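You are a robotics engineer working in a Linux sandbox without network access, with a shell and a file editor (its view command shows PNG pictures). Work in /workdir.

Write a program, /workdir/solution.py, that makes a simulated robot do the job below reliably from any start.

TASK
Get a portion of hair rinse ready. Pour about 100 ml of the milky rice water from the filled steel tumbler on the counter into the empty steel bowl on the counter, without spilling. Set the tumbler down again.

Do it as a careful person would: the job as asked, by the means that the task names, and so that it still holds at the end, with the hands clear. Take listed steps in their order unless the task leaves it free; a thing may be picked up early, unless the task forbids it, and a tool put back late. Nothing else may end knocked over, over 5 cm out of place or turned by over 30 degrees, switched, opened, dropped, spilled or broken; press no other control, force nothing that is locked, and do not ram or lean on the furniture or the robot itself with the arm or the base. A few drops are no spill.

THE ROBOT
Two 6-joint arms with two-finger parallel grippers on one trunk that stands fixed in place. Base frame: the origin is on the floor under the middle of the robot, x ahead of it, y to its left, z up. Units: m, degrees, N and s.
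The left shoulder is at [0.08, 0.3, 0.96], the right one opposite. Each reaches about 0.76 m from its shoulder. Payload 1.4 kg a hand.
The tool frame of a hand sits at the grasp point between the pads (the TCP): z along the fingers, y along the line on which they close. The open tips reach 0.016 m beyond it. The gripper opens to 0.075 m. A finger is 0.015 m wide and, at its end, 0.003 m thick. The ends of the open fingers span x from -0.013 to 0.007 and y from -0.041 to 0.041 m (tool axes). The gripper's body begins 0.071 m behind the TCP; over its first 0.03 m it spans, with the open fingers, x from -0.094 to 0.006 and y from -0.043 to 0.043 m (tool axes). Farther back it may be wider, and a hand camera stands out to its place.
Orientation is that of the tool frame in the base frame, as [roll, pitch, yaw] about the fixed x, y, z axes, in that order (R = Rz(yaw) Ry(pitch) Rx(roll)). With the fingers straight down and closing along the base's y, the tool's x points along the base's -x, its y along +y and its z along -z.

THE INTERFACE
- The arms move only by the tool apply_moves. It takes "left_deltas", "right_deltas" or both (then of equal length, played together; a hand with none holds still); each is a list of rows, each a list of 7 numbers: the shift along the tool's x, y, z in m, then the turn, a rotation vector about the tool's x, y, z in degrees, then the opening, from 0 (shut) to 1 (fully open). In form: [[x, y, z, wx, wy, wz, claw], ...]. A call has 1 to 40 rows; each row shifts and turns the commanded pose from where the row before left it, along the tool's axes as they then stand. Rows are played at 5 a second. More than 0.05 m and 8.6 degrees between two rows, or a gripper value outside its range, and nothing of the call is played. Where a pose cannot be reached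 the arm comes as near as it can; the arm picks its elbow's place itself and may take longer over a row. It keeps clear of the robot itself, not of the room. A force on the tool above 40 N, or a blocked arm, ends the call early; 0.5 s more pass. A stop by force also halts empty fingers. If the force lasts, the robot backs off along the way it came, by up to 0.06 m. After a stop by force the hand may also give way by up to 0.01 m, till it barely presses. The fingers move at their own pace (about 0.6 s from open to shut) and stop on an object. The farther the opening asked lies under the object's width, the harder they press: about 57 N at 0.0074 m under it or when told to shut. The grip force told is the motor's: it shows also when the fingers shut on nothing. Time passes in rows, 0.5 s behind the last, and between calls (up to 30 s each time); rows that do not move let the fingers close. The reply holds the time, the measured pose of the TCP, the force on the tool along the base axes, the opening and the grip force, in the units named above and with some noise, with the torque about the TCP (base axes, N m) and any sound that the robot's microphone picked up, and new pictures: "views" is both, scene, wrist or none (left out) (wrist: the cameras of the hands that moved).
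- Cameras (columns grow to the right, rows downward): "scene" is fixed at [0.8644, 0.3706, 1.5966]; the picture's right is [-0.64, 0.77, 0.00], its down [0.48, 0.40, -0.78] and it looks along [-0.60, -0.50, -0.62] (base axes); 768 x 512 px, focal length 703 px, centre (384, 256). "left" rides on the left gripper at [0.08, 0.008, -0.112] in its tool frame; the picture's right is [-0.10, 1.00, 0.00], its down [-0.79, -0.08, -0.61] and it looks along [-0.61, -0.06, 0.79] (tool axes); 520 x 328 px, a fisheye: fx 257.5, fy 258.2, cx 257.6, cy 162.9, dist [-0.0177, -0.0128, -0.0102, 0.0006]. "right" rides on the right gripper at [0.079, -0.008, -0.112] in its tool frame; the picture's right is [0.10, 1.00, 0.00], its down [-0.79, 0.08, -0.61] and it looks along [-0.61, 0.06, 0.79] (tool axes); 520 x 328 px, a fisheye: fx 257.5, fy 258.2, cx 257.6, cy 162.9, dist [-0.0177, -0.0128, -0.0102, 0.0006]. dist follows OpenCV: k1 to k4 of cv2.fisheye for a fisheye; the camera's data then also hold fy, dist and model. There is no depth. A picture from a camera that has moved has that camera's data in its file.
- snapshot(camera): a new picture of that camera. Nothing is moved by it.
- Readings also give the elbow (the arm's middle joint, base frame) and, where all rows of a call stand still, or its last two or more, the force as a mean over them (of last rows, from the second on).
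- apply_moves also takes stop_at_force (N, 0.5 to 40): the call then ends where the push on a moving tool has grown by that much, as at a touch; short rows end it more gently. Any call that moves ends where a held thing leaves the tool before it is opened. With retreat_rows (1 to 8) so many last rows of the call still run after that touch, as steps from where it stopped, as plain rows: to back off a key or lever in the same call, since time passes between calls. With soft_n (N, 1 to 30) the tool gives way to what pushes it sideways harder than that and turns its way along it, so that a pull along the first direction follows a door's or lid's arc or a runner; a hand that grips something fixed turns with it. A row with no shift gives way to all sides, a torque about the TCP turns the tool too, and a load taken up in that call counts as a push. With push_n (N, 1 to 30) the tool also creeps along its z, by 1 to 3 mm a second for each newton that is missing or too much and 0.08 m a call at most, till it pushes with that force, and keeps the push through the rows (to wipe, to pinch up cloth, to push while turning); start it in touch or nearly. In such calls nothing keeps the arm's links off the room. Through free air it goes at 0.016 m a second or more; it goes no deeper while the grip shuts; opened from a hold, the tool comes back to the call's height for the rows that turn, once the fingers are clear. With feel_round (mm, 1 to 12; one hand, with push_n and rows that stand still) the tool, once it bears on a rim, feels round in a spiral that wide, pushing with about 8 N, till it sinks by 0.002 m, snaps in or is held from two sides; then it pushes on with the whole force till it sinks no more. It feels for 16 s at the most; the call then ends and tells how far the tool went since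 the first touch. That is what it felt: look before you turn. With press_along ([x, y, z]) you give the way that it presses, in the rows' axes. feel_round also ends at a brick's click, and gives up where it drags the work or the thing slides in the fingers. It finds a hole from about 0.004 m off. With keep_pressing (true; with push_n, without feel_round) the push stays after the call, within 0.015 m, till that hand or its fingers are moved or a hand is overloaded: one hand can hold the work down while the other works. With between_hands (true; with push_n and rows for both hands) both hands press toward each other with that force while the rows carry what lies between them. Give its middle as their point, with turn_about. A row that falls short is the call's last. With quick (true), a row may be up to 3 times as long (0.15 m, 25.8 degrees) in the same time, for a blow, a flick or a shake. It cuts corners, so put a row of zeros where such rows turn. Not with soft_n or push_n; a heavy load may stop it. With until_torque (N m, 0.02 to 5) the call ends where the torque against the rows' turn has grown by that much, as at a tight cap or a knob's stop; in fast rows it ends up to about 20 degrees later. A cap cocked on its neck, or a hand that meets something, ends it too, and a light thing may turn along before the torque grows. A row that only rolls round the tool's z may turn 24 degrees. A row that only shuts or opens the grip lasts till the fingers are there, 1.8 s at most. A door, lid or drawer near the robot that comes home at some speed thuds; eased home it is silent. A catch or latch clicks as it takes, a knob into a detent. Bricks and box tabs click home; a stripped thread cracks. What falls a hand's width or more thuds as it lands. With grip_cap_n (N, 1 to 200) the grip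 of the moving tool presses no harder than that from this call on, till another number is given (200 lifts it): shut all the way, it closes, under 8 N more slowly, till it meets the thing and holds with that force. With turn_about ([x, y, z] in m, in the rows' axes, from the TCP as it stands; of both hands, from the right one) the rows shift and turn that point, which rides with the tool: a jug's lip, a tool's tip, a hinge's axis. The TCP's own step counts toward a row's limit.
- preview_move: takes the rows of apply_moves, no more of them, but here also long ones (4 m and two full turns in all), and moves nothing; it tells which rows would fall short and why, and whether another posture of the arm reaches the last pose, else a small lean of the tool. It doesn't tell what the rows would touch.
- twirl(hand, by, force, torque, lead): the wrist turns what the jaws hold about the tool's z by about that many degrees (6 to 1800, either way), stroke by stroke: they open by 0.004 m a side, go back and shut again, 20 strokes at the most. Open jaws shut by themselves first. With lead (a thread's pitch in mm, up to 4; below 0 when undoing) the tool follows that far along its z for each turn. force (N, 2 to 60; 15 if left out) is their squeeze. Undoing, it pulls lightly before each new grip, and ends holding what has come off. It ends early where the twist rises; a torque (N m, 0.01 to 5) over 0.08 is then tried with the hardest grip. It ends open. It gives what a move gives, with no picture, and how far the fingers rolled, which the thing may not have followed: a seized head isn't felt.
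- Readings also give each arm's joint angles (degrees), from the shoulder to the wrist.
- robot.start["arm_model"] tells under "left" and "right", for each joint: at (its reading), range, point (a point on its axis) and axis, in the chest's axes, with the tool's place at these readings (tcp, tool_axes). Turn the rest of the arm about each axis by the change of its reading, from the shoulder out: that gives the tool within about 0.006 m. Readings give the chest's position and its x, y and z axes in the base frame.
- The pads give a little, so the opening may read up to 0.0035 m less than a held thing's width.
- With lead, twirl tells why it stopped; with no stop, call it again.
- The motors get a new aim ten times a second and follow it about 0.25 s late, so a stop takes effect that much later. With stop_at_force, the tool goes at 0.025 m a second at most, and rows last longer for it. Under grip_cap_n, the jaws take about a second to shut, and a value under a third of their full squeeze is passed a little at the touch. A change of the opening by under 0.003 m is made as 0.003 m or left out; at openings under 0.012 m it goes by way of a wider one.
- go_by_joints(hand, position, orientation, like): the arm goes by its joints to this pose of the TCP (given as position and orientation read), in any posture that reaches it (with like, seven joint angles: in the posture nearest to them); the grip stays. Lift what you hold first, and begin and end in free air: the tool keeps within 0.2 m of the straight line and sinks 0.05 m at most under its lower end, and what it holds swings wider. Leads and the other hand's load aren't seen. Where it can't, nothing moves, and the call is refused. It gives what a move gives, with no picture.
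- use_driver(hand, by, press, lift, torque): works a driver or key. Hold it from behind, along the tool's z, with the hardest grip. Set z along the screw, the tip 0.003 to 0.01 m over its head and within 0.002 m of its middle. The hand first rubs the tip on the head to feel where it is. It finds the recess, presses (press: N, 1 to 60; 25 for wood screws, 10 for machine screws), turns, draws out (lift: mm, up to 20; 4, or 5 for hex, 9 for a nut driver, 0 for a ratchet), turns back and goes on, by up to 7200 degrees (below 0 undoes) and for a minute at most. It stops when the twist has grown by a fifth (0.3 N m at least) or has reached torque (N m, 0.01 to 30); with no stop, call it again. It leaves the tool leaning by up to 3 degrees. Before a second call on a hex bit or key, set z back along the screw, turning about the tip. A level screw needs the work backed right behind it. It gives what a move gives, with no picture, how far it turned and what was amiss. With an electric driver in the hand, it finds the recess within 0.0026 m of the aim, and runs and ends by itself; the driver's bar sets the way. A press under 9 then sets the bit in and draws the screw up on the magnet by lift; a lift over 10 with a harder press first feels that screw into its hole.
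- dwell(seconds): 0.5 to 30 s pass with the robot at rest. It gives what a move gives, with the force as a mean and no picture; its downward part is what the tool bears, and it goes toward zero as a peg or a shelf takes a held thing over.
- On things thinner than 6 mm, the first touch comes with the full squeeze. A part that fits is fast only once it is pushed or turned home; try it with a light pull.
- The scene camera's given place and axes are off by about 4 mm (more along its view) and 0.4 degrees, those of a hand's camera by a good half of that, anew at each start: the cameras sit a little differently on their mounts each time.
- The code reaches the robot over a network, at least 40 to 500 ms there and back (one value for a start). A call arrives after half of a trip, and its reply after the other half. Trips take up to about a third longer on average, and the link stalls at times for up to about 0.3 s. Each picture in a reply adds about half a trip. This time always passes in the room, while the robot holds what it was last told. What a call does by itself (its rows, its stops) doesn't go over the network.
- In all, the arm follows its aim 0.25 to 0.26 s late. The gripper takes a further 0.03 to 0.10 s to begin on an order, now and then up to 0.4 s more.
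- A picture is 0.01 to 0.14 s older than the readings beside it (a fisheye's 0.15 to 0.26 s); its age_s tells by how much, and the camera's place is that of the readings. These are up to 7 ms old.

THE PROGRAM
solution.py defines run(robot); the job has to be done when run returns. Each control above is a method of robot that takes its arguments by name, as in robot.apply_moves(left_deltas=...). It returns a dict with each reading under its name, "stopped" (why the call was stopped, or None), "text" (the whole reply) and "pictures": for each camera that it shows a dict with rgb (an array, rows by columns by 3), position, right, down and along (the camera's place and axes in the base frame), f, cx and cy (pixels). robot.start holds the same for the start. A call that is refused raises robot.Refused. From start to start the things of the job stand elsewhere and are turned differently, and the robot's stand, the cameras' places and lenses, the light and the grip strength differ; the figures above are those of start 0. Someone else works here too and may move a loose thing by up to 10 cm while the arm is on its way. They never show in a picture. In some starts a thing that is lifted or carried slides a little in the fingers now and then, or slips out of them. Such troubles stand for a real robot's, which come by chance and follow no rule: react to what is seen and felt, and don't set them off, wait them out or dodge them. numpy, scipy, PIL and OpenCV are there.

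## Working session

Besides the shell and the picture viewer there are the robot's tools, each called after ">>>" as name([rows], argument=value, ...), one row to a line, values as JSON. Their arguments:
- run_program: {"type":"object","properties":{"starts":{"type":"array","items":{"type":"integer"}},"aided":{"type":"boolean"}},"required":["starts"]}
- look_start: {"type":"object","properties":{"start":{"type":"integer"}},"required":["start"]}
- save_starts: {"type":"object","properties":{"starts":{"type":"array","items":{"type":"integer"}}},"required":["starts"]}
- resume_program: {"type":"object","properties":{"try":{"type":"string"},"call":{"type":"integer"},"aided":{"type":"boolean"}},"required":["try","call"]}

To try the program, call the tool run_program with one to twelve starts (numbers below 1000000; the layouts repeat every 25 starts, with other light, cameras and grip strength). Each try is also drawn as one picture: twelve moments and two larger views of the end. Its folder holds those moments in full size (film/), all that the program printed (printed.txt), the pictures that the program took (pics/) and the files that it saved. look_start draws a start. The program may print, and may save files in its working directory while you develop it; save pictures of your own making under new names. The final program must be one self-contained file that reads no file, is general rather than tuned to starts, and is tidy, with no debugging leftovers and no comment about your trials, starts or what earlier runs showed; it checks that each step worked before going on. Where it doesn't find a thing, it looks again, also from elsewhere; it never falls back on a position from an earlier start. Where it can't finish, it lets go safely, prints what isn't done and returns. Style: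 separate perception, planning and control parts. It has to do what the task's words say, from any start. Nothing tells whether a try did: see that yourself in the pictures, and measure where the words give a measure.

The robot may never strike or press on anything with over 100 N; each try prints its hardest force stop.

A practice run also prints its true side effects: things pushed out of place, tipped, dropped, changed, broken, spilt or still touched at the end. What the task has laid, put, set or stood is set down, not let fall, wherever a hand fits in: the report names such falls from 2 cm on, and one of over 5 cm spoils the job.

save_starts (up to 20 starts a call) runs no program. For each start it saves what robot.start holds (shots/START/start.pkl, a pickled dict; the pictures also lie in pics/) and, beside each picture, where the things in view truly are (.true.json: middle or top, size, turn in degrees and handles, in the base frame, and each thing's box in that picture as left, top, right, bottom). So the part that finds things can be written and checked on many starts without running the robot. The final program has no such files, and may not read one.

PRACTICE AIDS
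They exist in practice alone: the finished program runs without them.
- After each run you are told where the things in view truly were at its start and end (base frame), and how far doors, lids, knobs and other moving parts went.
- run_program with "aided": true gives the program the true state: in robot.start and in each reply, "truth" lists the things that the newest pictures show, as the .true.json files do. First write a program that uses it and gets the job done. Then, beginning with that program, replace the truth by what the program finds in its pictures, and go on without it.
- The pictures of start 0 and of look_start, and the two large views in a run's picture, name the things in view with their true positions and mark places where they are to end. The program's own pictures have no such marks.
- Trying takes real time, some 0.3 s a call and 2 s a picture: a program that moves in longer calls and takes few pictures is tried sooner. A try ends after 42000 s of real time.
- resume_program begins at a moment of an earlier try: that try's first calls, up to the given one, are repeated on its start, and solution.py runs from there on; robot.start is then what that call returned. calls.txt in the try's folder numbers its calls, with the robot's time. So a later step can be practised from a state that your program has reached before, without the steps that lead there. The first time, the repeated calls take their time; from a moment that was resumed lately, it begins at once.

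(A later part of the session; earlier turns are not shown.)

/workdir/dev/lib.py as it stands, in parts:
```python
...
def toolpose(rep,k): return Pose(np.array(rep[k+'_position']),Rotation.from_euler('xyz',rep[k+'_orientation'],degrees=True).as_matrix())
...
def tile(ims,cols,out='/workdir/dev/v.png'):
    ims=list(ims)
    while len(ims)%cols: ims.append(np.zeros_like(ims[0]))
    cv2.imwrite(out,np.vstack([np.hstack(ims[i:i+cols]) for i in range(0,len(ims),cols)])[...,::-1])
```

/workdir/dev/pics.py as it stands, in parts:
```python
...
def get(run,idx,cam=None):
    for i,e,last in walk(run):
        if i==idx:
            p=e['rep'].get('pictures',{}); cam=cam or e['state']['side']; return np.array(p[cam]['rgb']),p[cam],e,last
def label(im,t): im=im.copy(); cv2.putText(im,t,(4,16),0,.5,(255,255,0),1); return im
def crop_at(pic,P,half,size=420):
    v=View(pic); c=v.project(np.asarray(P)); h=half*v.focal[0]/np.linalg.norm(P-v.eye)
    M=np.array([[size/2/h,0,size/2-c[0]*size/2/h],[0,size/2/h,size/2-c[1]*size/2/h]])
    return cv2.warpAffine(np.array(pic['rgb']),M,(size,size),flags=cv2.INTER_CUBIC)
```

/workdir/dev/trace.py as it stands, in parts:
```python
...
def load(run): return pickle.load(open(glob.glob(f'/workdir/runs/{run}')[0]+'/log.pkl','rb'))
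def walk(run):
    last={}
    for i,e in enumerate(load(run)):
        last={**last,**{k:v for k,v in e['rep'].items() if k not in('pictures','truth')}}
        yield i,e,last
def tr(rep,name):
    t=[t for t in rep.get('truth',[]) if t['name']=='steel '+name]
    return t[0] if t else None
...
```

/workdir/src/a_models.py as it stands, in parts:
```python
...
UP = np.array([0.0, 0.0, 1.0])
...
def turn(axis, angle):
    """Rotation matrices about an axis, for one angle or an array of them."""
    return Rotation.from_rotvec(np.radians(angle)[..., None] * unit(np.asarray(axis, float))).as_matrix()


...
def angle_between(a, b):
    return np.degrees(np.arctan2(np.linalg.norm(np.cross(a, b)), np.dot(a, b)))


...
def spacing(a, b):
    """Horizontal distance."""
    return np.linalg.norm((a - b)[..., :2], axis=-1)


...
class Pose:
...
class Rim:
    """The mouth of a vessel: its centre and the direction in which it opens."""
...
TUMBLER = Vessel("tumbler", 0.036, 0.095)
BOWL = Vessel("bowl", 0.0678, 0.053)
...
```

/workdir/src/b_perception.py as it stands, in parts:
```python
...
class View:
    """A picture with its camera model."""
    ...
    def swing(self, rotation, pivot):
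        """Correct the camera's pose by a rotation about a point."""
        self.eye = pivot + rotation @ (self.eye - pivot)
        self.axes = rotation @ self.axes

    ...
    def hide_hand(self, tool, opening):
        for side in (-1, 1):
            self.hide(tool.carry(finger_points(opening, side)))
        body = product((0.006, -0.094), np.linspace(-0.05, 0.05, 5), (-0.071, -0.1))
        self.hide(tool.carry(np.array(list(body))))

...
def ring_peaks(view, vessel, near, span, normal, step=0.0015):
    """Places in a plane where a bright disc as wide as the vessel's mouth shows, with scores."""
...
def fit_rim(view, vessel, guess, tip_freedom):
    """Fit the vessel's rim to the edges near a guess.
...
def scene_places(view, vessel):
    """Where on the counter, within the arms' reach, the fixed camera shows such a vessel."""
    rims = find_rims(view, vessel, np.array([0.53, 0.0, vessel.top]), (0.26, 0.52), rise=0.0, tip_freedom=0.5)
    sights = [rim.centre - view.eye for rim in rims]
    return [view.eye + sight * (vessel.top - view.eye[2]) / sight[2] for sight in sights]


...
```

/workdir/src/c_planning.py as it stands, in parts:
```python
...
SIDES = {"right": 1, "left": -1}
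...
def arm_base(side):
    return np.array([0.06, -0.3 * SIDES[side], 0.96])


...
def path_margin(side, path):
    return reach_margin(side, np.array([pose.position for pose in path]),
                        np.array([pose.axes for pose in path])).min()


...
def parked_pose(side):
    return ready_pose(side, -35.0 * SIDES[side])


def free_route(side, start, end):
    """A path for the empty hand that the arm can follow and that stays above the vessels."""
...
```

```bash
cd /workdir && cat src/b_perception.py
```

```text
# ======================================================================================
# Perception
# ======================================================================================

class View:
    """A picture with its camera model."""

    def __init__(self, picture):
        grey = cv2.cvtColor(np.asarray(picture["rgb"]), cv2.COLOR_RGB2GRAY)
        self.grey = grey.astype(np.float32)
        self.shade = np.log(self.grey + 20)
        self.soft = cv2.GaussianBlur(self.shade, (0, 0), 1.0)
        self.eye = np.array(picture["position"], float)
        axes = np.column_stack([picture["right"], picture["down"], picture["along"]])
        self.axes = Rotation.from_matrix(axes).as_matrix()
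        self.focal = np.array([picture["f"], picture.get("fy", picture["f"])])
        self.middle = np.array([picture["cx"], picture["cy"]]) - 0.5
        self.fisheye = picture.get("dist")
        self.clear = np.zeros(grey.shape, np.uint8)
        self.clear[3:-3, 3:-3] = 1
        if self.fisheye is not None:
            rows, columns = np.indices(grey.shape)
            self.clear[np.hypot(columns - self.middle[0], rows - self.middle[1]) > 0.97 * self.focal[0]] = 0

    def swing(self, rotation, pivot):
        """Correct the camera's pose by a rotation about a point."""
        self.eye = pivot + rotation @ (self.eye - pivot)
        self.axes = rotation @ self.axes

    def project(self, points):
        local = (points - self.eye) @ self.axes
        if self.fisheye is None:
            return local[..., :2] / np.maximum(local[..., 2:], 1e-3) * self.focal + self.middle
        aside = np.maximum(np.hypot(local[..., 0], local[..., 1]), 1e-9)
        angle = np.minimum(np.arctan2(aside, local[..., 2]), 1.3)
        bent = angle * np.polyval([*self.fisheye[::-1], 1.0], angle ** 2)
        return local[..., :2] * (bent / aside)[..., None] * self.focal + self.middle

    def hide(self, points):
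        """Leave out the part of the picture that these points span."""
        hull = cv2.convexHull(np.clip(self.project(points), -2000, 2000).astype(np.int32))
        cv2.fillConvexPoly(self.clear, hull, 0)
        cv2.polylines(self.clear, [hull], True, 0, 7)

    def hide_hand(self, tool, opening):
        for side in (-1, 1):
            self.hide(tool.carry(finger_points(opening, side)))
        body = product((0.006, -0.094), np.linspace(-0.05, 0.05, 5), (-0.071, -0.1))
        self.hide(tool.carry(np.array(list(body))))

    def shows(self, pixels):
        return sample(self.clear, pixels, order=0) > 0


def sample(image, pixels, order=1):
    return ndimage.map_coordinates(image, [pixels[..., 1], pixels[..., 0]], order=order, mode="nearest")


def curve_normals(pixels):
    tangents = unit(np.gradient(pixels, axis=-2))
    return np.stack([tangents[..., 1], -tangents[..., 0]], -1)


def find_edges(view, pixels, normals, reach, either_sign=False):
    """Near each pixel, the step from bright to dark along its normal; and whether there is one."""
    offsets = np.arange(-reach - 1, reach + 1.01, 0.25)
    tangents = np.stack([-normals[:, 1], normals[:, 0]], 1)
    lines = pixels[:, None] + normals[:, None] * offsets[:, None]
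    profile = np.mean([sample(view.grey, lines + tangents[:, None] * aside) for aside in (-1, 0, 1)], 0)
    fall = -4 * ndimage.gaussian_filter1d(profile, 2, axis=1, order=1)
    if either_sign:
        fall = np.abs(fall)
    contrast = fall / (ndimage.gaussian_filter1d(profile, 4, axis=1) + 30)
    best = 4 + np.argmax((contrast * np.exp(-0.5 * (offsets / reach) ** 2))[:, 4:-4], 1)
    each = np.arange(len(pixels))
    for _ in range(3):
        best = best + (fall[each, best + 1] > fall[each, best]) - (fall[each, best - 1] > fall[each, best])
    before, peak, after = (fall[each, best + step] for step in (-1, 0, 1))
    fine = np.clip(0.5 * (before - after) / np.minimum(before - 2 * peak + after, -1e-6), -1, 1)
    edges = pixels + normals * (offsets[best] + 0.25 * fine)[:, None]
    return edges, (contrast[each, best] > 0.04) & view.shows(edges)


def nudged(rim, change):
    """A rim shifted by the first three numbers and tipped by the last two."""
    first = unit(np.cross([0.0, 1.0, 0.0], rim.normal))
    return Rim(rim.centre + change[:3],
               unit(rim.normal + change[3] * first + change[4] * np.cross(rim.normal, first)))


def ring_peaks(view, vessel, near, span, normal, step=0.0015):
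    """Places in a plane where a bright disc as wide as the vessel's mouth shows, with scores."""
    plane = Pose(near, align(UP, normal))
    ticks = [np.arange(-half, half, step) for half in np.broadcast_to(span, 2) + vessel.radius]
    grid = np.stack(np.meshgrid(*ticks, [0.0], indexing="ij"), -1)[:, :, 0]
    pixels = view.project(plane.carry(grid)).astype(np.float32)
    flat = cv2.remap(view.shade, pixels, None, cv2.INTER_LINEAR, borderMode=cv2.BORDER_REPLICATE)
    slopes = np.array(np.gradient(cv2.GaussianBlur(flat, (0, 0), 0.8)))
    slopes *= cv2.remap(view.clear, pixels, None, cv2.INTER_NEAREST) / (np.hypot(*slopes) + 0.03)
    size = int(vessel.radius / step) + 4
    spokes = np.mgrid[-size:size + 1, -size:size + 1]
    length = np.hypot(*spokes) + 1e-9
    band = np.exp(-0.5 * ((length - vessel.radius / step - 0.6) / 0.7) ** 2)
    score = -sum(cv2.filter2D(slope, -1, (band / band.sum() * spoke / length).astype(np.float32),
                              borderType=cv2.BORDER_CONSTANT) for slope, spoke in zip(slopes, spokes))
    tops = (score == ndimage.maximum_filter(score, 15)) & (score > 0.1) & np.all(np.abs(grid[..., :2]) <= span, -1)
    return list(zip(score[tops], plane.carry(grid[tops])))


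def fit_rim(view, vessel, guess, tip_freedom):
    """Fit the vessel's rim to the edges near a guess.

    Gives the rim and, for points all round it, which are in sight and which lie on an edge.
    """
    def drawn(change):
        rim = nudged(guess, change)
        return view.project(circle(rim.centre, vessel.radius, rim.normal))

    change = np.zeros(5)
    for reach in (6, 4, 2.5, 1.5, 1.5):
        pixels = drawn(change)
        normals = curve_normals(pixels)
        normals *= np.sign(np.sum(normals * (pixels - pixels.mean(0))))
        edges, found = find_edges(view, pixels, normals, reach)

        def misfit(trial):
            off = np.sum((drawn(trial) - edges) * normals, 1)[found]
            return np.r_[off, trial[:3] * 5, np.degrees(trial[3:]) * 0.3 / tip_freedom]

        change = least_squares(misfit, change, loss="cauchy", f_scale=reach / 4,
                               x_scale=[0.001] * 3 + [0.01] * 2, max_nfev=15).x
    pixels = drawn(change)
    on_edge = found & (np.abs(np.sum((pixels - edges) * normals, 1)) < 0.7)
    return nudged(guess, change), view.shows(pixels), on_edge


def find_rims(view, vessel, near, span, normal=UP, rise=0.018, tip=0.0, tip_freedom=6.0):
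    """Rims of the vessel's size within span of a place, the best first.

    The place may be off by rise along the normal, and the normal by tip.
    """
    across = np.cross(near - view.eye, normal)
    peaks = []
    for lift in np.arange(-rise, rise + 1e-6, 0.006):
        for lean in np.arange(-tip, tip + 1e-6, 3.0):
            tipped = turn(across, lean) @ normal
            peaks += [(score, Rim(centre, tipped))
                      for score, centre in ring_peaks(view, vessel, near + lift * normal, span, tipped)]
    tried, rims = [], []
    for _, guess in sorted(peaks, key=lambda peak: -peak[0]):
        pixel = view.project(guess.centre)
        if any(np.linalg.norm(pixel - other) < 4 for other in tried):
            continue
        tried.append(pixel)
        rim, in_sight, on_edge = fit_rim(view, vessel, guess, tip_freedom)
        if (on_edge.mean() > 0.3 and on_edge.sum() > 0.55 * in_sight.sum()
                and abs((rim.centre - near) @ normal) < 0.022 + 0.035 * np.linalg.norm(rim.centre - view.eye)
                and angle_between(rim.normal, normal) < tip + 5):
            rims.append((on_edge.mean(), rim))
        if len(tried) == 5:
            break
    return [rim for _, rim in sorted(rims, key=lambda entry: -entry[0])]


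def scene_places(view, vessel):
    """Where on the counter, within the arms' reach, the fixed camera shows such a vessel."""
    rims = find_rims(view, vessel, np.array([0.53, 0.0, vessel.top]), (0.26, 0.52), rise=0.0, tip_freedom=0.5)
    sights = [rim.centre - view.eye for rim in rims]
    return [view.eye + sight * (vessel.top - view.eye[2]) / sight[2] for sight in sights]


def lies_within(view, tumbler, bowl):
    """Whether a supposed tumbler rim is only a ring on the inside of the bowl."""
    mouth = view.project(circle(bowl, BOWL.radius + 0.004)).astype(np.float32)
    ring = view.project(circle(tumbler, TUMBLER.radius, count=20))
    return np.mean([cv2.pointPolygonTest(mouth, tuple(pixel), False) > 0 for pixel in ring]) > 0.7


def liquid_line_evidence(view, rim):
    """For each of DEPTHS, how sharp a level line runs along the tumbler's far wall there."""
    to_eye = view.eye - rim.centre
    away = -unit(to_eye - (to_eye @ rim.normal) * rim.normal)
    spokes = turn(rim.normal, np.linspace(-50, 50, 60)) @ away
    wall = (rim.centre - DEPTHS[:, None, None] * rim.normal + inner_radius(DEPTHS)[:, None, None] * spokes)
    sight = view.eye - wall
    exits = wall + sight * (DEPTHS[:, None] / (sight @ rim.normal))[..., None]
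    pixels = view.project(wall)
    seen = (np.linalg.norm(exits - rim.centre, axis=-1) < TUMBLER.radius - 0.0035) & view.shows(pixels)
    shade = ndimage.uniform_filter1d(sample(view.shade, pixels), 9, axis=1)
    slope = ndimage.gaussian_filter1d(shade, 2, axis=0, order=1)
    sharp = np.abs(slope - ndimage.gaussian_filter1d(slope, 10, axis=0))
    evidence = np.sum(np.sqrt(sharp / SLICE * 0.001) * seen, 1) / np.maximum(seen.sum(1), 25)
    return np.where(DEPTHS > 0.012, evidence, 0.0)


def liquid_depth(evidences):
    """The depth of the liquid line from several pictures, and how many times it outdoes the next best."""
    evidences = [evidence - np.median(evidence[evidence > 0]) for evidence in evidences]
    total = sum(ndimage.maximum_filter1d(evidence, 13) for evidence in evidences)
    apart = np.abs(DEPTHS - DEPTHS[np.argmax(ndimage.gaussian_filter1d(total, 4))])
    near = np.where(apart < 0.006, evidences, -np.inf)
    telling = near[near.max(1) >= 0.3 * near.max()]
    return np.median(DEPTHS[telling.argmax(1)]), total.max() / max(total[apart > 0.008].max(), 1e-6)


def tumbler_outline(eye, centre, normal):
    """The curves that bound the tumbler for an eye under its rim: both sides, foot and rim.

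    centre and normal may be stacks of poses.
    """
    centre, normal = centre[..., None, :], normal[..., None, :]
    height = np.sum((eye - centre) * normal, -1, keepdims=True)
    level = eye - centre - height * normal
    front = unit(level)
    aside = np.cross(normal, front)
    depths = np.linspace(0.01, TUMBLER.height - 0.004, 32)[:, None]
    radius = outer_radius(depths)
    cosine = (radius + TAPER * (height + depths)) / np.linalg.norm(level, axis=-1, keepdims=True)
    curves = [centre - depths * normal + radius * (cosine * front + side * np.sqrt(1 - cosine ** 2) * aside)
              for side in (-1, 1)]
    angles = np.radians(np.linspace(-55, 55, 32))[:, None]
    arc = np.cos(angles) * front + np.sin(angles) * aside
    curves.append(centre - TUMBLER.height * normal + (outer_radius(TUMBLER.height) - 0.001) * arc)
    curves.append(centre + TUMBLER.radius * arc)
    return np.stack(curves, -3)


def outline_score(view, centre, normal):
    """How well the tumbler's outline parts a smooth inside from its background, from 0 to 1."""
    pixels = view.project(tumbler_outline(view.eye, centre, normal))
    outward = curve_normals(pixels)
    outward *= np.sign(np.sum(outward * (pixels - pixels.mean((-2, -3), keepdims=True)), -1, keepdims=True))
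    step = sample(view.shade, pixels + outward) - sample(view.shade, pixels - outward)
    inside = sample(view.soft, pixels - 3 * outward)
    rough = ndimage.uniform_filter1d(np.abs(inside - ndimage.uniform_filter1d(inside, 5)), 7)
    edge = np.tanh(np.abs(ndimage.uniform_filter1d(step, 3)) / 0.12) / (1 + (rough / 0.03) ** 2)
    shown = view.shows(pixels)
    return np.sum(edge * shown, (-1, -2)) / np.maximum(shown.sum((-1, -2)), 48)


def fit_tumbler(view, guess, aside, shifts, roll):
    """The tumbler's rim from its outline near a guess, and the fit's score.

    It may be shifted by about so much ahead, aside and along its axis, and rolled by about so
    much to the side. How it tips toward the camera hardly shows, and is kept as guessed.
    """
    aside = unit(aside - (aside @ guess.normal) * guess.normal)
    steps = np.array([np.cross(aside, guess.normal), aside, guess.normal]) * np.array(shifts)[:, None]

    def posed(change):
        normal = unit(guess.normal + np.radians(roll) * change[..., 3:] * aside)
        return guess.centre + change[..., :3] @ steps + (normal - guess.normal) * TUMBLER.height / 2, normal

    def drawn(change):
        return view.project(tumbler_outline(view.eye, *posed(change)))

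    random = np.random.default_rng(0)
    changes = 0.8 * random.normal(size=(1500, 4))
    for stage in range(7):
        scores = outline_score(view, *posed(changes))
        order = np.argsort(0.006 * np.sum(changes ** 2, 1) - scores)
        elite = changes[order[:30]]
        changes = np.vstack([elite, np.repeat(elite, 15, 0) + 0.25 * 0.65 ** stage * random.normal(size=(450, 4))])
    best = elite[0]
    for reach in (2.5, 1.5, 1.5):
        normals = curve_normals(drawn(best)).reshape(-1, 2)
        edges, found = find_edges(view, drawn(best).reshape(-1, 2), normals, reach, either_sign=True)

        def misfit(trial):
            return np.r_[np.sum((drawn(trial).reshape(-1, 2) - edges) * normals, 1)[found], 0.7 * trial]

        best = least_squares(misfit, best, loss="cauchy", f_scale=0.6).x
    return Rim(*posed(best)), scores[order[0]]
```

```bash
cd /workdir/dev && cat lib.py wrap.py trace.py t_sum.py pics.py build.py; ls; ls ../runs | tail -30
```

```text
import sys,pickle,glob,time,json
_src=''.join(open(f).read() for f in sorted(glob.glob('/workdir/src/[a-e]_*.py')))
exec(compile(_src,'sol','exec'))
np.set_printoptions(precision=4,suppress=True,linewidth=200)
def truth(rep,name): return [t for t in rep['truth'] if name in t['name']][0]
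def toolpose(rep,k): return Pose(np.array(rep[k+'_position']),Rotation.from_euler('xyz',rep[k+'_orientation'],degrees=True).as_matrix())
def draw(rgb,groups,k=2):
    im=cv2.resize(np.asarray(rgb),None,fx=k,fy=k,interpolation=cv2.INTER_CUBIC)
    for px,col in groups:
        for u in np.reshape(px,(-1,2)): cv2.circle(im,tuple(((u+.5)*k-.5).round().astype(int).tolist()),1,col,-1)
    return im
def tile(ims,cols,out='/workdir/dev/v.png'):
    ims=list(ims)
    while len(ims)%cols: ims.append(np.zeros_like(ims[0]))
    cv2.imwrite(out,np.vstack([np.hstack(ims[i:i+cols]) for i in range(0,len(ims),cols)])[...,::-1])


# ---- development logging (not part of the final program) ----
import pickle as _pickle, sys as _sys, traceback as _tb
_LOG=[]
_EXTRA=%EXTRA%
class _Proxy:
    def __init__(s,r): s._r=r; s.start=r.start; s.Refused=r.Refused; s.job=None; _LOG.append(dict(kind='start',tag='start',rep=dict(r.start)))
    def _tag(s):
        f=_sys._getframe(2); n=[]
        while f:
            if f.f_code.co_name in('bowl_has_moved','display','lower_onto_counter','use','make_safe','scan_scene','seek','inspect','gauge','take','see_bowl','approach_bowl','pour','put_down','back_away','grip'): n.append(f.f_code.co_name)
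            f=f.f_back
        return '/'.join(n[::-1])
    def _state(s):
        j=s.job
        if j is None or j.arm is None: return {}
        a=j.arm; h=j.hold
        return dict(side=a.side,lean=a.lean.copy(),aim=(a.aim.position,a.aim.axes),places={k.name:v.copy() for k,v in j.places.items()},mouth=None if h is None else (h.mouth.centre,h.mouth.normal),held=j.held,poured=j.poured,stop_tilt=j.stop_tilt,extra=j.extra_tilt)
    def apply_moves(s,**kw):
        tag=s._tag(); st=s._state()
        if _EXTRA and (tag in _EXTRA): kw=dict(kw,views=_EXTRA[tag])
        rep=s._r.apply_moves(**kw); _LOG.append(dict(kind='move',tag=tag,kw=kw,rep=dict(rep),state=st)); return rep
    def snapshot(s,**kw):
        tag=s._tag(); st=s._state(); rep=s._r.snapshot(**kw); _LOG.append(dict(kind='snap',tag=tag,kw=kw,rep=dict(rep),state=st)); return rep
_run=run; _init=Job.__init__
def _init2(self,robot):
    _init(self,robot); robot.job=self
Job.__init__=_init2
def run(robot):
    p=_Proxy(robot)
    try: _run(p)
    except Exception: _tb.print_exc(file=_sys.stdout)
    finally:
        _LOG.append(dict(kind='end',tag='end',rep={},state=p._state())); _pickle.dump(_LOG,open('log.pkl','wb'))
from lib import *
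def load(run): return pickle.load(open(glob.glob(f'/workdir/runs/{run}')[0]+'/log.pkl','rb'))
def walk(run):
    last={}
    for i,e in enumerate(load(run)):
        last={**last,**{k:v for k,v in e['rep'].items() if k not in('pictures','truth')}}
        yield i,e,last
def tr(rep,name):
    t=[t for t in rep.get('truth',[]) if t['name']=='steel '+name]
    return t[0] if t else None
if __name__=='__main__':
    lo,hi=(int(sys.argv[2]),int(sys.argv[3])) if len(sys.argv)>2 else (0,999)
    for i,e,last in walk(sys.argv[1]):
        st=e.get('state')
        if not st or not lo<=i<=hi or e['kind']=='end': continue
        k=st['side']; P=toolpose(last,k); P=Pose(P.position,st['lean']@P.axes)
        o=f"{i} {last['time_s']:.0f}s {e['tag']} {k[0]} {(P.position*1000).round().astype(int)} w{last[k+'_width']*1000:.1f} Fz{last[k+'_force'][2]:.0f}"
        t=tr(e['rep'],'tumbler')
        if st['mouth'] is not None:
            n=P.axes@st['mouth'][1]; mid=P.carry(st['mouth'][0])-n*.0475; o+=f' tilt {angle_between(n,UP):.1f}'
            if t: o+=f" true {t['tilt']} dpos {((np.array(t['centre'])-mid)*1000).round().astype(int)}"
        elif t: o+=f" T {t['centre']} {t['tilt']}"
        b=tr(e['rep'],'bowl')
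        if b and 'bowl' in st['places']: o+=f" dB {((np.r_[b['centre'][:2],.933]-st['places']['bowl'])*1000).round().astype(int)}"
        if e['rep'].get('stopped'): o+=' STOP '+e['rep']['stopped']
        for key in e['rep']:
            if 'sound' in key or 'heard' in key: o+=f" {key}={e['rep'][key]}"
        print(o)
from trace import *
import re,os
for d in sorted(sum((glob.glob('/workdir/runs/'+a) for a in sys.argv[1:]),[])):
    run=os.path.basename(d); txt=open(d+'/printed.txt').read(); H=[float(x) for x in re.findall(r'holds (\d+)',txt)]
    L=list(walk(run)); o=f'{run} held {H}'
    ws=[]; best=None
    for i,e,l in L:
        st=e.get('state')
        if not st or st.get('mouth') is None or e['kind']!='move': continue
        k=st['side']; P=toolpose(l,k); P=Pose(P.position,st['lean']@P.axes); n=P.axes@st['mouth'][1]; t=tr(e['rep'],'tumbler')
        w=round(l[k+'_width']*1000,1)
        if not ws or abs(w-ws[-1])>.25: ws.append(w)
        if e['tag']=='pour' and (best is None or angle_between(n,UP)>=best[0]-.05):
            b=tr(e['rep'],'bowl'); rel=None
            if t and b: rel=((np.array(t['centre'])-(P.carry(st['mouth'][0])-n*.0475))-(np.r_[b['centre'][:2],.933]-st['places']['bowl']))*1000
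            best=(angle_between(n,UP),t and t['tilt'],k,rel,st['held'])
    if best:
        o+=f" {best[2][0]} aim {tilt_keeping(best[4]-100)+1.7:.1f} read {best[0]:.1f} true {best[1]} byTilt {H[0]-volume_kept((best[1] or best[0])-1.7):.0f} byGauge {H[0]-H[-1]:.0f} rel {None if best[3] is None else best[3].round()}"
    print(o,ws,[x for x in txt.splitlines() if 'fail' in x or 'Not done' in x or 'Error' in x or 'moved' in x])
from trace import *
def get(run,idx,cam=None):
    for i,e,last in walk(run):
        if i==idx:
            p=e['rep'].get('pictures',{}); cam=cam or e['state']['side']; return np.array(p[cam]['rgb']),p[cam],e,last
def label(im,t): im=im.copy(); cv2.putText(im,t,(4,16),0,.5,(255,255,0),1); return im
def crop_at(pic,P,half,size=420):
    v=View(pic); c=v.project(np.asarray(P)); h=half*v.focal[0]/np.linalg.norm(P-v.eye)
    M=np.array([[size/2/h,0,size/2-c[0]*size/2/h],[0,size/2/h,size/2-c[1]*size/2/h]])
    return cv2.warpAffine(np.array(pic['rgb']),M,(size,size),flags=cv2.INTER_CUBIC)
import sys,glob
src=''.join(open(f).read() for f in sorted(glob.glob('/workdir/src/[a-e]_*.py')))
mode=sys.argv[1] if len(sys.argv)>1 else 'final'
if mode!='final':
    extra={'dev':'{}','pics':"{'pour':'both','take':'wrist','take/grip':'wrist','put_down':'wrist','put_down/grip':'wrist'}",'pour':"{'pour':'both'}"}[mode]
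    src+=open('/workdir/dev/wrap.py').read().replace('%EXTRA%',extra)
    if len(sys.argv)>2: src+=open(sys.argv[2]).read()
open('/workdir/solution.py','w').write(src)
bird.py
build.py
crop_b.png
crop_t.png
crops.py
exp1.py
exp2.py
exp3.py
explib.py
feas.py
kin.py
layouts.py
lib.py
per.py
pics.py
sheet.py
sheet0.png
sheet10.png
sheet20.png
sheet30.png
t_bird.py
t_bowl.py
t_bowl2.py
t_disp.py
t_err.py
t_fing.py
t_g1.py
t_gauge.py
t_hold.py
t_lean.py
t_plan.py
t_prof.py
t_pud.py
t_pud2.py
t_rad.py
t_roll.py
t_scene.py
t_scene2.py
t_sum.py
t_tilt.py
t_unwrap.py
table.py
trace.py
v.png
v0.png
v2.png
wrap.py
x_scale.py
zoom.py
003_start0
003_start4
004_start4
005_start0
005_start20
005_start3
006_start0
006_start1
006_start2
007_start0
007_start5
007_start6
007_start7
007_start8
007_start9
008_start30
008_start5
008_start9
009_start5
009_start55
010_start10
010_start11
010_start12
010_start13
010_start14
010_start15
010_start16
010_start17
010_start18
010_start19
```

```bash
cd /workdir/dev && cat > t_start.py <<'E'
from lib import *
for s in range(40):
    st=pickle.load(open(f'/workdir/shots/{s}/start.pkl','rb'))
    o=f'{s}'
    for k in SIDES:
        P=toolpose(st,k)
        m=path_margin(k,[P])
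        try: r=len(free_route(k,P,parked_pose(k)))
        except Trouble: r='NONE'
        o+=f" | {k} {P.position} m{m:.4f} {r} {st[k+'_joint angles'] if m<0.02 else ''} {st[k+'_orientation'] if m<.02 else ''}"
    print(o)
E
python3 t_start.py; cat ../runs/010_start13/printed.txt
```

```text
0 | right [ 0.3064 -0.3022  0.8847] m0.0519 11   | left [0.3079 0.3025 0.885 ] m0.0521 11  
1 | right [ 0.3061 -0.2996  0.8841] m0.0518 11   | left [0.3029 0.3001 0.8934] m0.0480 10  
2 | right [ 0.3975 -0.2999  0.8854] m0.0423 11   | left [0.3977 0.3008 0.8866] m0.0418 11  
3 | right [ 0.2924 -0.3782  0.8842] m0.0521 10   | left [0.2991 0.2462 0.8843] m0.0517 12  
4 | right [ 0.3976 -0.2988  0.8855] m0.0422 11   | left [0.3974 0.3028 0.8864] m0.0420 11  
5 | right [ 0.2963 -0.2465  0.8843] m0.0509 12   | left [0.2995 0.2444 0.8845] m0.0521 12  
6 | right [ 0.3976 -0.297   0.8843] m0.0426 11   | left [0.3968 0.2998 0.8857] m0.0421 11  
7 | right [ 0.3976 -0.2975  0.8843] m0.0426 11   | left [0.3931 0.3005 0.8886] m0.0398 11  
8 | right [ 0.3987 -0.3029  0.8845] m0.0427 11   | left [0.3966 0.2995 0.8853] m0.0418 11  
9 | right [ 0.3002 -0.2448  0.8843] m0.0521 12   | left [0.2913 0.3776 0.8844] m0.0516 10  
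10 | right [ 0.3947 -0.3022  0.8851] m0.0414 11   | left [0.3978 0.3    0.8861] m0.0422 11  
11 | right [ 0.3988 -0.301   0.8843] m0.0428 11   | left [0.3975 0.3011 0.886 ] m0.0423 11  
12 | right [ 0.3982 -0.2974  0.8843] m0.0427 11   | left [0.3998 0.2998 0.8852] m0.0429 11  
13 | right [ 0.2992 -0.2444  0.8842] m0.0518 12   | left [0.2363 0.4622 1.0337] m0.0005 NONE [-36.2, 1.5, 0.0, 90.9, 87.8, 90.4, -35.8] [179.7, -0.3, -179.6]
14 | right [ 0.3086 -0.302   0.8849] m0.0524 11   | left [0.3083 0.2974 0.8857] m0.0521 11  
15 | right [ 0.3972 -0.3011  0.8844] m0.0422 11   | left [0.3968 0.3005 0.8843] m0.0423 11  
16 | right [ 0.299  -0.2439  0.8842] m0.0519 12   | left [0.299  0.2461 0.8838] m0.0519 12  
17 | right [ 0.3085 -0.2997  0.8849] m0.0524 11   | left [0.3079 0.2983 0.8853] m0.0520 11  
18 | right [ 0.2288 -0.6074  0.8855] m0.0442 11   | left [0.3054 0.3003 0.8842] m0.0517 11  
19 | right [ 0.299  -0.2466  0.8839] m0.0519 12   | left [0.2989 0.2456 0.8846] m0.0517 12  
20 | right [ 0.302  -0.3016  0.8841] m0.0507 11   | left [0.3053 0.2999 0.8847] m0.0515 11  
21 | right [ 0.3054 -0.3005  0.8844] m0.0516 11   | left [0.2925 0.3759 0.8845] m0.0519 10  
22 | right [ 0.3971 -0.3007  0.8851] m0.0422 11   | left [0.3935 0.2975 0.8933] m0.0387 11  
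23 | right [ 0.3972 -0.3017  0.8853] m0.0423 11   | left [0.3963 0.2997 0.887 ] m0.0414 11  
24 | right [ 0.2486 -0.5932  0.8887] m0.0434 10   | left [0.3051 0.2431 0.8912] m0.0507 12  
25 | right [ 0.3064 -0.298   0.8845] m0.0519 11   | left [0.3079 0.2982 0.8848] m0.0522 11  
26 | right [ 0.306  -0.3003  0.8842] m0.0518 11   | left [0.3026 0.3003 0.891 ] m0.0487 10  
27 | right [ 0.3968 -0.3013  0.8842] m0.0423 11   | left [0.3979 0.2973 0.8855] m0.0421 11  
28 | right [ 0.292  -0.3786  0.8844] m0.0521 10   | left [0.299  0.2447 0.8846] m0.0518 12  
29 | right [ 0.3975 -0.2987  0.8856] m0.0422 11   | left [0.3974 0.2969 0.8858] m0.0419 11  
30 | right [ 0.2984 -0.2448  0.8842] m0.0515 12   | left [0.2996 0.2446 0.8842] m0.0521 12  
31 | right [ 0.3975 -0.3005  0.8844] m0.0426 11   | left [0.3972 0.2984 0.8856] m0.0420 11  
32 | right [ 0.3979 -0.3009  0.8847] m0.0426 11   | left [0.3938 0.3004 0.8927] m0.0386 11  
33 | right [ 0.3987 -0.3029  0.8843] m0.0428 11   | left [0.3969 0.3029 0.8855] m0.0419 11  
34 | right [ 0.3003 -0.2463  0.8843] m0.0521 12   | left [0.2918 0.3779 0.8848] m0.0516 10  
35 | right [ 0.3949 -0.2972  0.8859] m0.0413 11   | left [0.3978 0.2993 0.8861] m0.0420 11  
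36 | right [ 0.3989 -0.2973  0.8845] m0.0429 11   | left [0.3969 0.2999 0.8853] m0.0422 11  
37 | right [ 0.3984 -0.2974  0.8842] m0.0429 11   | left [0.3992 0.2996 0.8847] m0.0430 11  
38 | right [ 0.2985 -0.2446  0.8839] m0.0518 12   | left [0.2358 0.4625 1.0339] m0.0005 NONE [-36.2, 1.5, 0.0, 90.9, 87.7, 90.5, -35.8] [179.6, -0.4, -179.6]
39 | right [ 0.3085 -0.3004  0.8852] m0.0523 11   | left [0.3084 0.303  0.8857] m0.0521 11  
Not done: there is no way for the hand to its next place. About 0 ml of 100 are known to be in the bowl.
```

```bash
cd /workdir/dev && cat ../runs/010_start14/printed.txt; python3 trace.py 010_start14 44 100
```

```text
The tumbler holds 130 ml.
A step failed: the tumbler does not show where it is looked for.
The tumbler holds 25 ml.
Done: about 105 ml are in the bowl, and the tumbler stands on the counter.
44 101s put_down/lower_onto_counter l [ 478 -131  952] w63.6 Fz1 tilt 0.3 true 1 dpos [ 10   3 -18] dB [  6  -6 -20]
45 103s put_down/lower_onto_counter l [ 478 -132  952] w63.6 Fz2 tilt 0.4 true 1 dpos [ 11   3 -18] dB [  6  -6 -20]
46 104s put_down/lower_onto_counter l [ 480 -134  951] w63.6 Fz3 tilt 1.1 true 1 dpos [ 11   3 -18] dB [  6  -6 -20]
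47 105s put_down/lower_onto_counter l [ 480 -134  952] w63.6 Fz1 tilt 1.1 true 1 dpos [ 11   3 -19] dB [  6  -6 -20]
48 107s put_down/grip l [ 480 -134  952] w74.9 Fz-0 T [0.492, -0.131, 0.928] 0 dB [  6  -6 -20]
49 110s put_down/back_away l [ 438  -78 1040] w74.9 Fz-3 T [0.492, -0.131, 0.928] 0 dB [  6  -6 -20]
50 115s gauge/inspect l [ 525 -151 1088] w74.9 Fz-2 T [0.492, -0.131, 0.928] 0 dB [  6  -6 -20]
51 115s gauge/inspect l [ 525 -151 1088] w74.9 Fz-2 T [0.492, -0.131, 0.928] 0 dB [  6  -6 -20]
52 115s gauge/inspect/seek/scan_scene l [ 525 -151 1088] w74.9 Fz-2 T [0.492, -0.131, 0.928] 0 dB [  6  -6 -20]
53 123s gauge/inspect/seek/use l [ 290  460 1037] w74.9 Fz-1 T [0.492, -0.131, 0.928] 0 dB [  6  -6 -20]
54 128s gauge/inspect/seek r [ 460 -198 1123] w74.9 Fz-2 T [0.492, -0.131, 0.928] 0 dB [  6  -6 -20]
55 128s gauge/inspect/seek r [ 460 -198 1123] w74.9 Fz-2 T [0.492, -0.131, 0.928] 0 dB [  6  -6 -20]
56 134s gauge/inspect/use r [ 291 -460 1080] w74.9 Fz-1 T [0.492, -0.131, 0.928] 0 dB [  6  -6 -20]
57 142s gauge/inspect l [ 482 -176 1091] w74.9 Fz-1 T [0.492, -0.131, 0.928] 0 dB [  6  -6 -20]
58 142s gauge/inspect l [ 482 -176 1091] w74.9 Fz-1 T [0.492, -0.131, 0.928] 0 dB [  6  -6 -20]
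59 151s gauge/inspect l [ 511 -126 1080] w74.9 Fz-1 T [0.492, -0.131, 0.928] 0 dB [  6  -6 -20]
60 153s gauge/inspect l [ 518 -133 1081] w74.9 Fz-1 T [0.492, -0.131, 0.928] 0 dB [  6  -6 -20]
61 153s gauge/inspect l [ 518 -133 1081] w74.9 Fz-1 T [0.492, -0.131, 0.928] 0 dB [  6  -6 -20]
62 153s gauge/inspect/seek/scan_scene l [ 518 -133 1081] w74.9 Fz-1 T [0.492, -0.131, 0.928] 0 dB [  6  -6 -20]
63 161s gauge/inspect/seek/use l [ 290  460 1042] w74.9 Fz-2 T [0.492, -0.131, 0.928] 0 dB [  6  -6 -20]
64 166s gauge/inspect/seek r [ 457 -195 1122] w74.9 Fz-5 T [0.492, -0.131, 0.928] 0 dB [  6  -6 -20]
65 166s gauge/inspect/seek r [ 457 -195 1122] w74.9 Fz-5 T [0.492, -0.131, 0.928] 0 dB [  6  -6 -20]
66 172s gauge/inspect/use r [ 292 -459 1078] w74.9 Fz-2 T [0.492, -0.131, 0.928] 0 dB [  6  -6 -20]
67 178s gauge/inspect l [ 533 -134 1082] w74.9 Fz-2 T [0.492, -0.131, 0.928] 0 dB [  6  -6 -20]
68 178s gauge/inspect l [ 533 -134 1082] w74.9 Fz-2 T [0.492, -0.131, 0.928] 0 dB [  6  -6 -20]
69 178s gauge/inspect/seek/scan_scene l [ 533 -134 1082] w74.9 Fz-2 T [0.492, -0.131, 0.928] 0 dB [  6  -6 -20]
70 186s gauge/inspect/seek/use l [ 292  461 1045] w74.9 Fz1 T [0.492, -0.131, 0.928] 0 dB [  6  -6 -20]
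71 191s gauge/inspect/seek r [ 472 -198 1123] w74.9 Fz-4 T [0.492, -0.131, 0.928] 0 dB [  6  -6 -20]
72 191s gauge/inspect/seek r [ 472 -198 1123] w74.9 Fz-4 T [0.492, -0.131, 0.928] 0 dB [  6  -6 -20]
73 197s gauge/inspect/use r [ 292 -459 1081] w74.9 Fz0 T [0.492, -0.131, 0.928] 0 dB [  6  -6 -20]
74 203s gauge/inspect l [ 534 -136 1083] w74.9 Fz-0 T [0.492, -0.131, 0.928] 0 dB [  6  -6 -20]
75 203s gauge/inspect l [ 534 -136 1083] w74.9 Fz-0 T [0.492, -0.131, 0.928] 0 dB [  6  -6 -20]
76 203s gauge/inspect/seek/scan_scene l [ 534 -136 1083] w74.9 Fz-0 T [0.492, -0.131, 0.928] 0 dB [  6  -6 -20]
77 211s gauge/inspect/seek/use l [ 291  461 1044] w74.9 Fz0 T [0.492, -0.131, 0.928] 0 dB [  6  -6 -20]
78 217s gauge/inspect/seek r [ 473 -198 1124] w74.9 Fz-3 T [0.492, -0.131, 0.928] 0 dB [  6  -6 -20]
79 217s gauge/inspect/seek r [ 473 -198 1124] w74.9 Fz-3 T [0.492, -0.131, 0.928] 0 dB [  6  -6 -20]
80 222s gauge/inspect/use r [ 291 -460 1078] w74.9 Fz-0 T [0.492, -0.131, 0.928] 0 dB [  6  -6 -20]
81 228s gauge/inspect l [ 534 -135 1083] w74.9 Fz-0 T [0.492, -0.131, 0.928] 0 dB [  6  -6 -20]
82 228s gauge/inspect l [ 534 -135 1083] w74.9 Fz-0 T [0.492, -0.131, 0.928] 0 dB [  6  -6 -20]
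83 228s gauge/inspect/seek/scan_scene l [ 534 -135 1083] w74.9 Fz-0 T [0.492, -0.131, 0.928] 0 dB [  6  -6 -20]
84 237s gauge/inspect/seek/use l [ 291  460 1045] w74.9 Fz-1 T [0.492, -0.131, 0.928] 0 dB [  6  -6 -20]
85 242s gauge/inspect/seek r [ 472 -198 1124] w74.9 Fz-4 T [0.492, -0.131, 0.928] 0 dB [  6  -6 -20]
86 242s gauge/inspect/seek r [ 472 -198 1124] w74.9 Fz-4 T [0.492, -0.131, 0.928] 0 dB [  6  -6 -20]
87 250s gauge/inspect r [ 550 -136 1067] w74.9 Fz0 T [0.492, -0.131, 0.928] 0 dB [  6  -6 -20]
88 250s gauge/inspect r [ 550 -136 1067] w74.9 Fz0 T [0.492, -0.131, 0.928] 0 dB [  6  -6 -20]
89 257s gauge/inspect r [ 515 -129 1044] w74.9 Fz-2 T [0.492, -0.131, 0.928] 0 dB [  6  -6 -20]
90 257s gauge/inspect r [ 515 -129 1044] w74.9 Fz-2 T [0.492, -0.131, 0.928] 0 dB [  6  -6 -20]
91 261s gauge/inspect r [ 494  -98 1050] w74.9 Fz2 T [0.492, -0.131, 0.928] 0 dB [  6  -6 -20]
92 261s gauge/inspect r [ 494  -98 1050] w74.9 Fz2 T [0.492, -0.131, 0.928] 0 dB [  6  -6 -20]
93 268s use r [ 292 -460 1074] w74.9 Fz-2 T [0.492, -0.131, 0.928] 0 dB [  6  -6 -20]
```

```bash
cd /workdir/dev && cat > t_14.py <<'E'
from pics import *
ims=[]
for i in (51,55,58,61,68,88):
    rgb,p,e,last=get('010_start14',i); ims.append(label(rgb,str(i)))
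tile(ims,2)
rgb,p,e,last=get('010_start14',52,'scene'); cv2.imwrite('v2.png',rgb[...,::-1])
E
python3 t_14.py
```

```text
(no output)
```

View /workdir/dev/v.png

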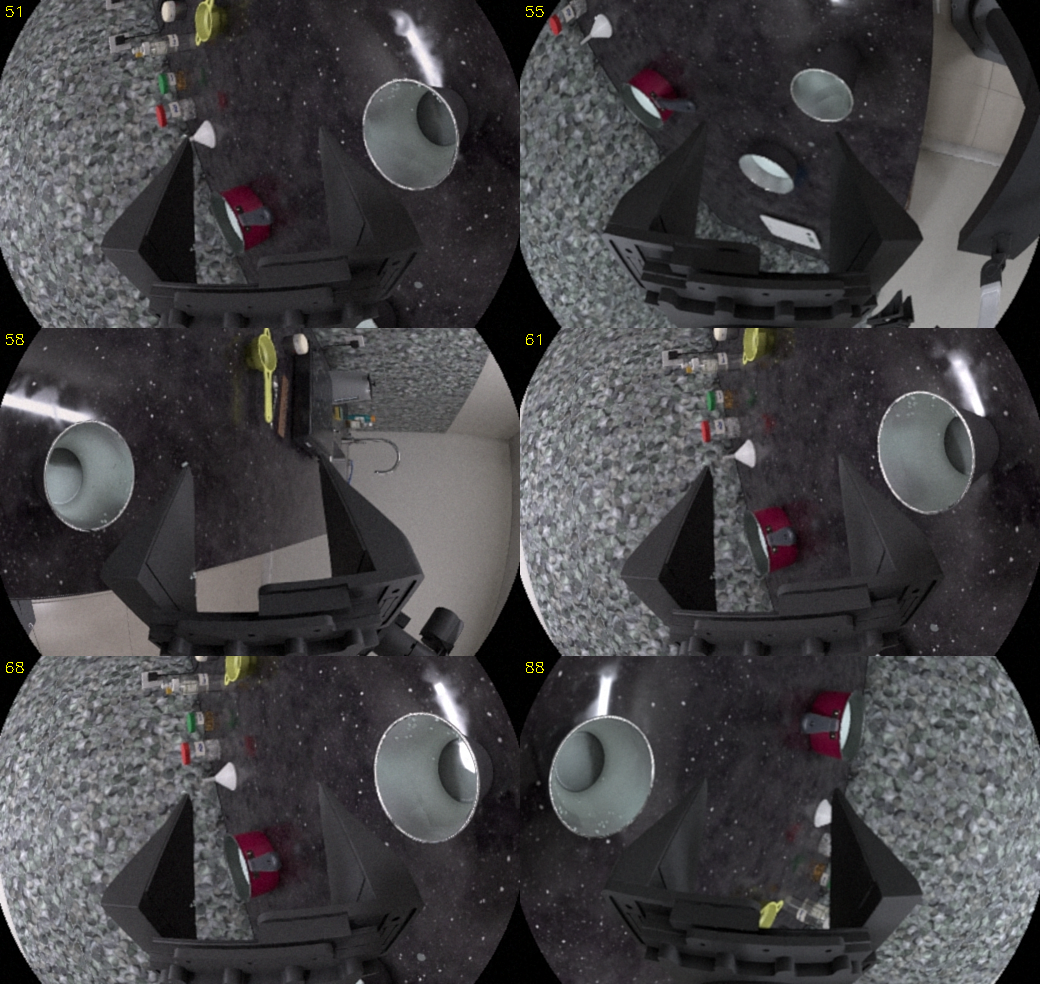

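```bash
cd /workdir/dev && cat > t_14b.py <<'E'
from pics import *
def mk(run,i):
    rgb,p,e,last=get(run,i); st=e['state']; k=st['side']; P=toolpose(last,k); v=View(p); v.swing(st['lean'],P.position); v.hide_hand(Pose(P.position,st['lean']@P.axes),last[k+'_width']); return v,st,e
for i in (51,58,61,68,75,82,88):
    v,st,e=mk('010_start14',i)
    near=np.r_[st['places']['tumbler'][:2],TUMBLER.top]
    peaks=[]
    for lift in np.arange(-.018,.0181,.006):
        for lean in np.arange(-6,6.1,3):
            tipped=turn(np.cross(near-v.eye,UP),lean)@UP
            peaks+=[(s,Rim(c,tipped)) for s,c in ring_peaks(v,TUMBLER,near+lift*UP,.045,tipped)]
    s,g=max(peaks,key=lambda p:p[0])
    rim,ins,on=fit_rim(v,TUMBLER,g,6.)
    print(i,'lean',Rotation.from_matrix(st['lean']).as_rotvec(degrees=True).round(1),'peak',round(s,2),g.centre,'fit',rim.centre,'tip',round(angle_between(rim.normal,UP),1),'on',on.mean().round(2),'dz',round(rim.centre[2]-near[2],4),'lim',round(.022+.035*np.linalg.norm(rim.centre-v.eye),4))
E
python3 t_14b.py
```

```text
51 lean [7.7 0.2 0.2] peak 0.37 [ 0.4884 -0.1289  0.994 ] fit [ 0.4841 -0.128   1.0059] tip 0.5 on 0.82 dz 0.0309 lim 0.0279
58 lean [7.7 0.2 0.2] peak 0.68 [ 0.4761 -0.1291  0.9926] fit [ 0.4763 -0.1286  0.9964] tip 0.4 on 0.92 dz 0.0214 lim 0.0282
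61 lean [ 7.3 -0.   0.2] peak 0.51 [ 0.4857 -0.1306  0.994 ] fit [ 0.4798 -0.1272  1.0053] tip 0.9 on 0.79 dz 0.0303 lim 0.0274
68 lean [ 7.3 -0.   0.2] peak 0.45 [ 0.4877 -0.1246  0.9924] fit [ 0.4802 -0.1274  1.0047] tip 1.3 on 0.96 dz 0.0297 lim 0.0272
75 lean [ 7.3 -0.   0.2] peak 0.45 [ 0.4871 -0.1233  0.9923] fit [ 0.4802 -0.1275  1.0048] tip 1.3 on 0.95 dz 0.0298 lim 0.0272
82 lean [ 7.3 -0.   0.2] peak 0.47 [ 0.4873 -0.1235  0.9923] fit [ 0.4801 -0.1274  1.0048] tip 1.5 on 0.92 dz 0.0298 lim 0.0272
88 lean [-1.6  4.1 -0. ] peak 0.77 [ 0.4856 -0.1276  0.9875] fit [ 0.4841 -0.1279  0.9891] tip 1.4 on 0.83 dz 0.0141 lim 0.0275
```

```bash
cd /workdir/dev && cat > t_dz.py <<'E'
from trace import *
import os
rows=[]
for d in sorted(glob.glob('/workdir/runs/00[5-9]*')+glob.glob('/workdir/runs/01*')):
    run=os.path.basename(d)
    if not os.path.exists(d+'/log.pkl'): continue
    L=list(walk(run))
    for n,(i,e,l) in enumerate(L[:-1]):
        if e['kind']=='snap' and (e['tag'].endswith('inspect') or e['tag']=='take'):
            a,b=e['state'],L[n+1][1].get('state')
            if not b or b.get('side')!=a['side']: continue
            for v,V in (('tumbler',TUMBLER),('bowl',BOWL)):
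                if v in a['places'] and v in b['places'] and np.any(a['places'][v]!=b['places'][v]):
                    k=a['side']; P=toolpose(l,k)
                    rows.append((spacing(b['places'][v],arm_base(k)),1000*(b['places'][v][2]-V.top),np.degrees(Rotation.from_matrix(b['lean']).magnitude()),run,i,v))
rows.sort()
R=np.array([r[:3] for r in rows])
for lo in np.arange(.3,.7,.04):
    m=(R[:,0]>=lo)&(R[:,0]<lo+.04)
    if m.any(): print(round(lo,2),m.sum(),'dz',np.percentile(R[m,1],[0,10,50,90,100]).round(),'lean',np.percentile(R[m,2],[0,50,100]).round(1))
E
python3 t_dz.py
```

```text
Traceback (most recent call last):
  File "/workdir/dev/t_dz.py", line 7, in <module>
    L=list(walk(run))
  File "/workdir/dev/trace.py", line 6, in walk
    last={**last,**{k:v for k,v in e['rep'].items() if k not in('pictures','truth')}}
                                   ~^^^^^^^
TypeError: tuple indices must be integers or slices, not str
```

```bash
cd /workdir/dev && sed -i "s/    L=list(walk(run))/    try: L=list(walk(run))\n    except Exception: continue/" t_dz.py && python3 t_dz.py
```

```text
0.34 1 dz [-3. -3. -3. -3. -3.] lean [1.9 1.9 1.9]
0.38 6 dz [-11. -10.  -4.  -3.  -2.] lean [2.1 2.6 5. ]
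0.42 53 dz [-12.  -2.   4.   9.  14.] lean [2.2 2.8 8.1]
0.46 18 dz [-13. -12.  -5.  11.  15.] lean [2.1 2.7 4.9]
0.5 28 dz [-12. -11.  -3.   8.  13.] lean [0.8 1.9 5.8]
0.54 34 dz [-5. -3.  2. 24. 42.] lean [0.7 4.1 9.2]
0.58 17 dz [ 0.  2. 20. 24. 27.] lean [1.1 5.3 7.7]
0.62 66 dz [-11.  -1.  10.  27.  29.] lean [0.7 3.2 8.3]
0.66 5 dz [10. 11. 13. 16. 17.] lean [0.  1.3 7.8]
```

```bash
cd /workdir/dev && cat ../runs/010_start18/printed.txt; cat > t_18.py <<'E'
from pics import *
ims=[]
for i,e,last in walk('010_start18'):
    if e['kind']=='snap' and 'scene' in e['rep'].get('pictures',{}):
        p=e['rep']['pictures']['scene']; v=View(p); pl=scene_places(v,BOWL); b=tr(e['rep'],'bowl')
        print(i,e['tag'],pl,b and b['centre'],e['state'].get('places'))
        if b is None: b=bb
        bb=b
        ims.append(label(crop_at(p,np.r_[b['centre'][:2],.933],.2,400),str(i)))
tile(ims,3)
E
python3 t_18.py
```

```text
The tumbler holds 124 ml.
A step failed: the bowl is no longer where it was.
The tumbler holds 27 ml.
Done: about 97 ml are in the bowl, and the tumbler stands on the counter.
5 seek/scan_scene [] [0.458, -0.027, 0.906] None
8 seek/scan_scene [] [0.458, -0.027, 0.906] {'bowl': array([ 0.4613, -0.022 ,  0.939 ])}
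20 take/bowl_has_moved/scan_scene [array([ 0.4661, -0.0107,  0.933 ])] [0.458, -0.027, 0.906] {'bowl': array([ 0.4605, -0.0328,  0.9247]), 'tumbler': array([ 0.5612, -0.3613,  0.9641])}
27 take/bowl_has_moved/scan_scene [array([ 0.4681, -0.0085,  0.933 ])] [0.458, -0.027, 0.906] {'bowl': array([ 0.4602, -0.0325,  0.9252]), 'tumbler': array([ 0.5553, -0.3617,  0.967 ])}
```

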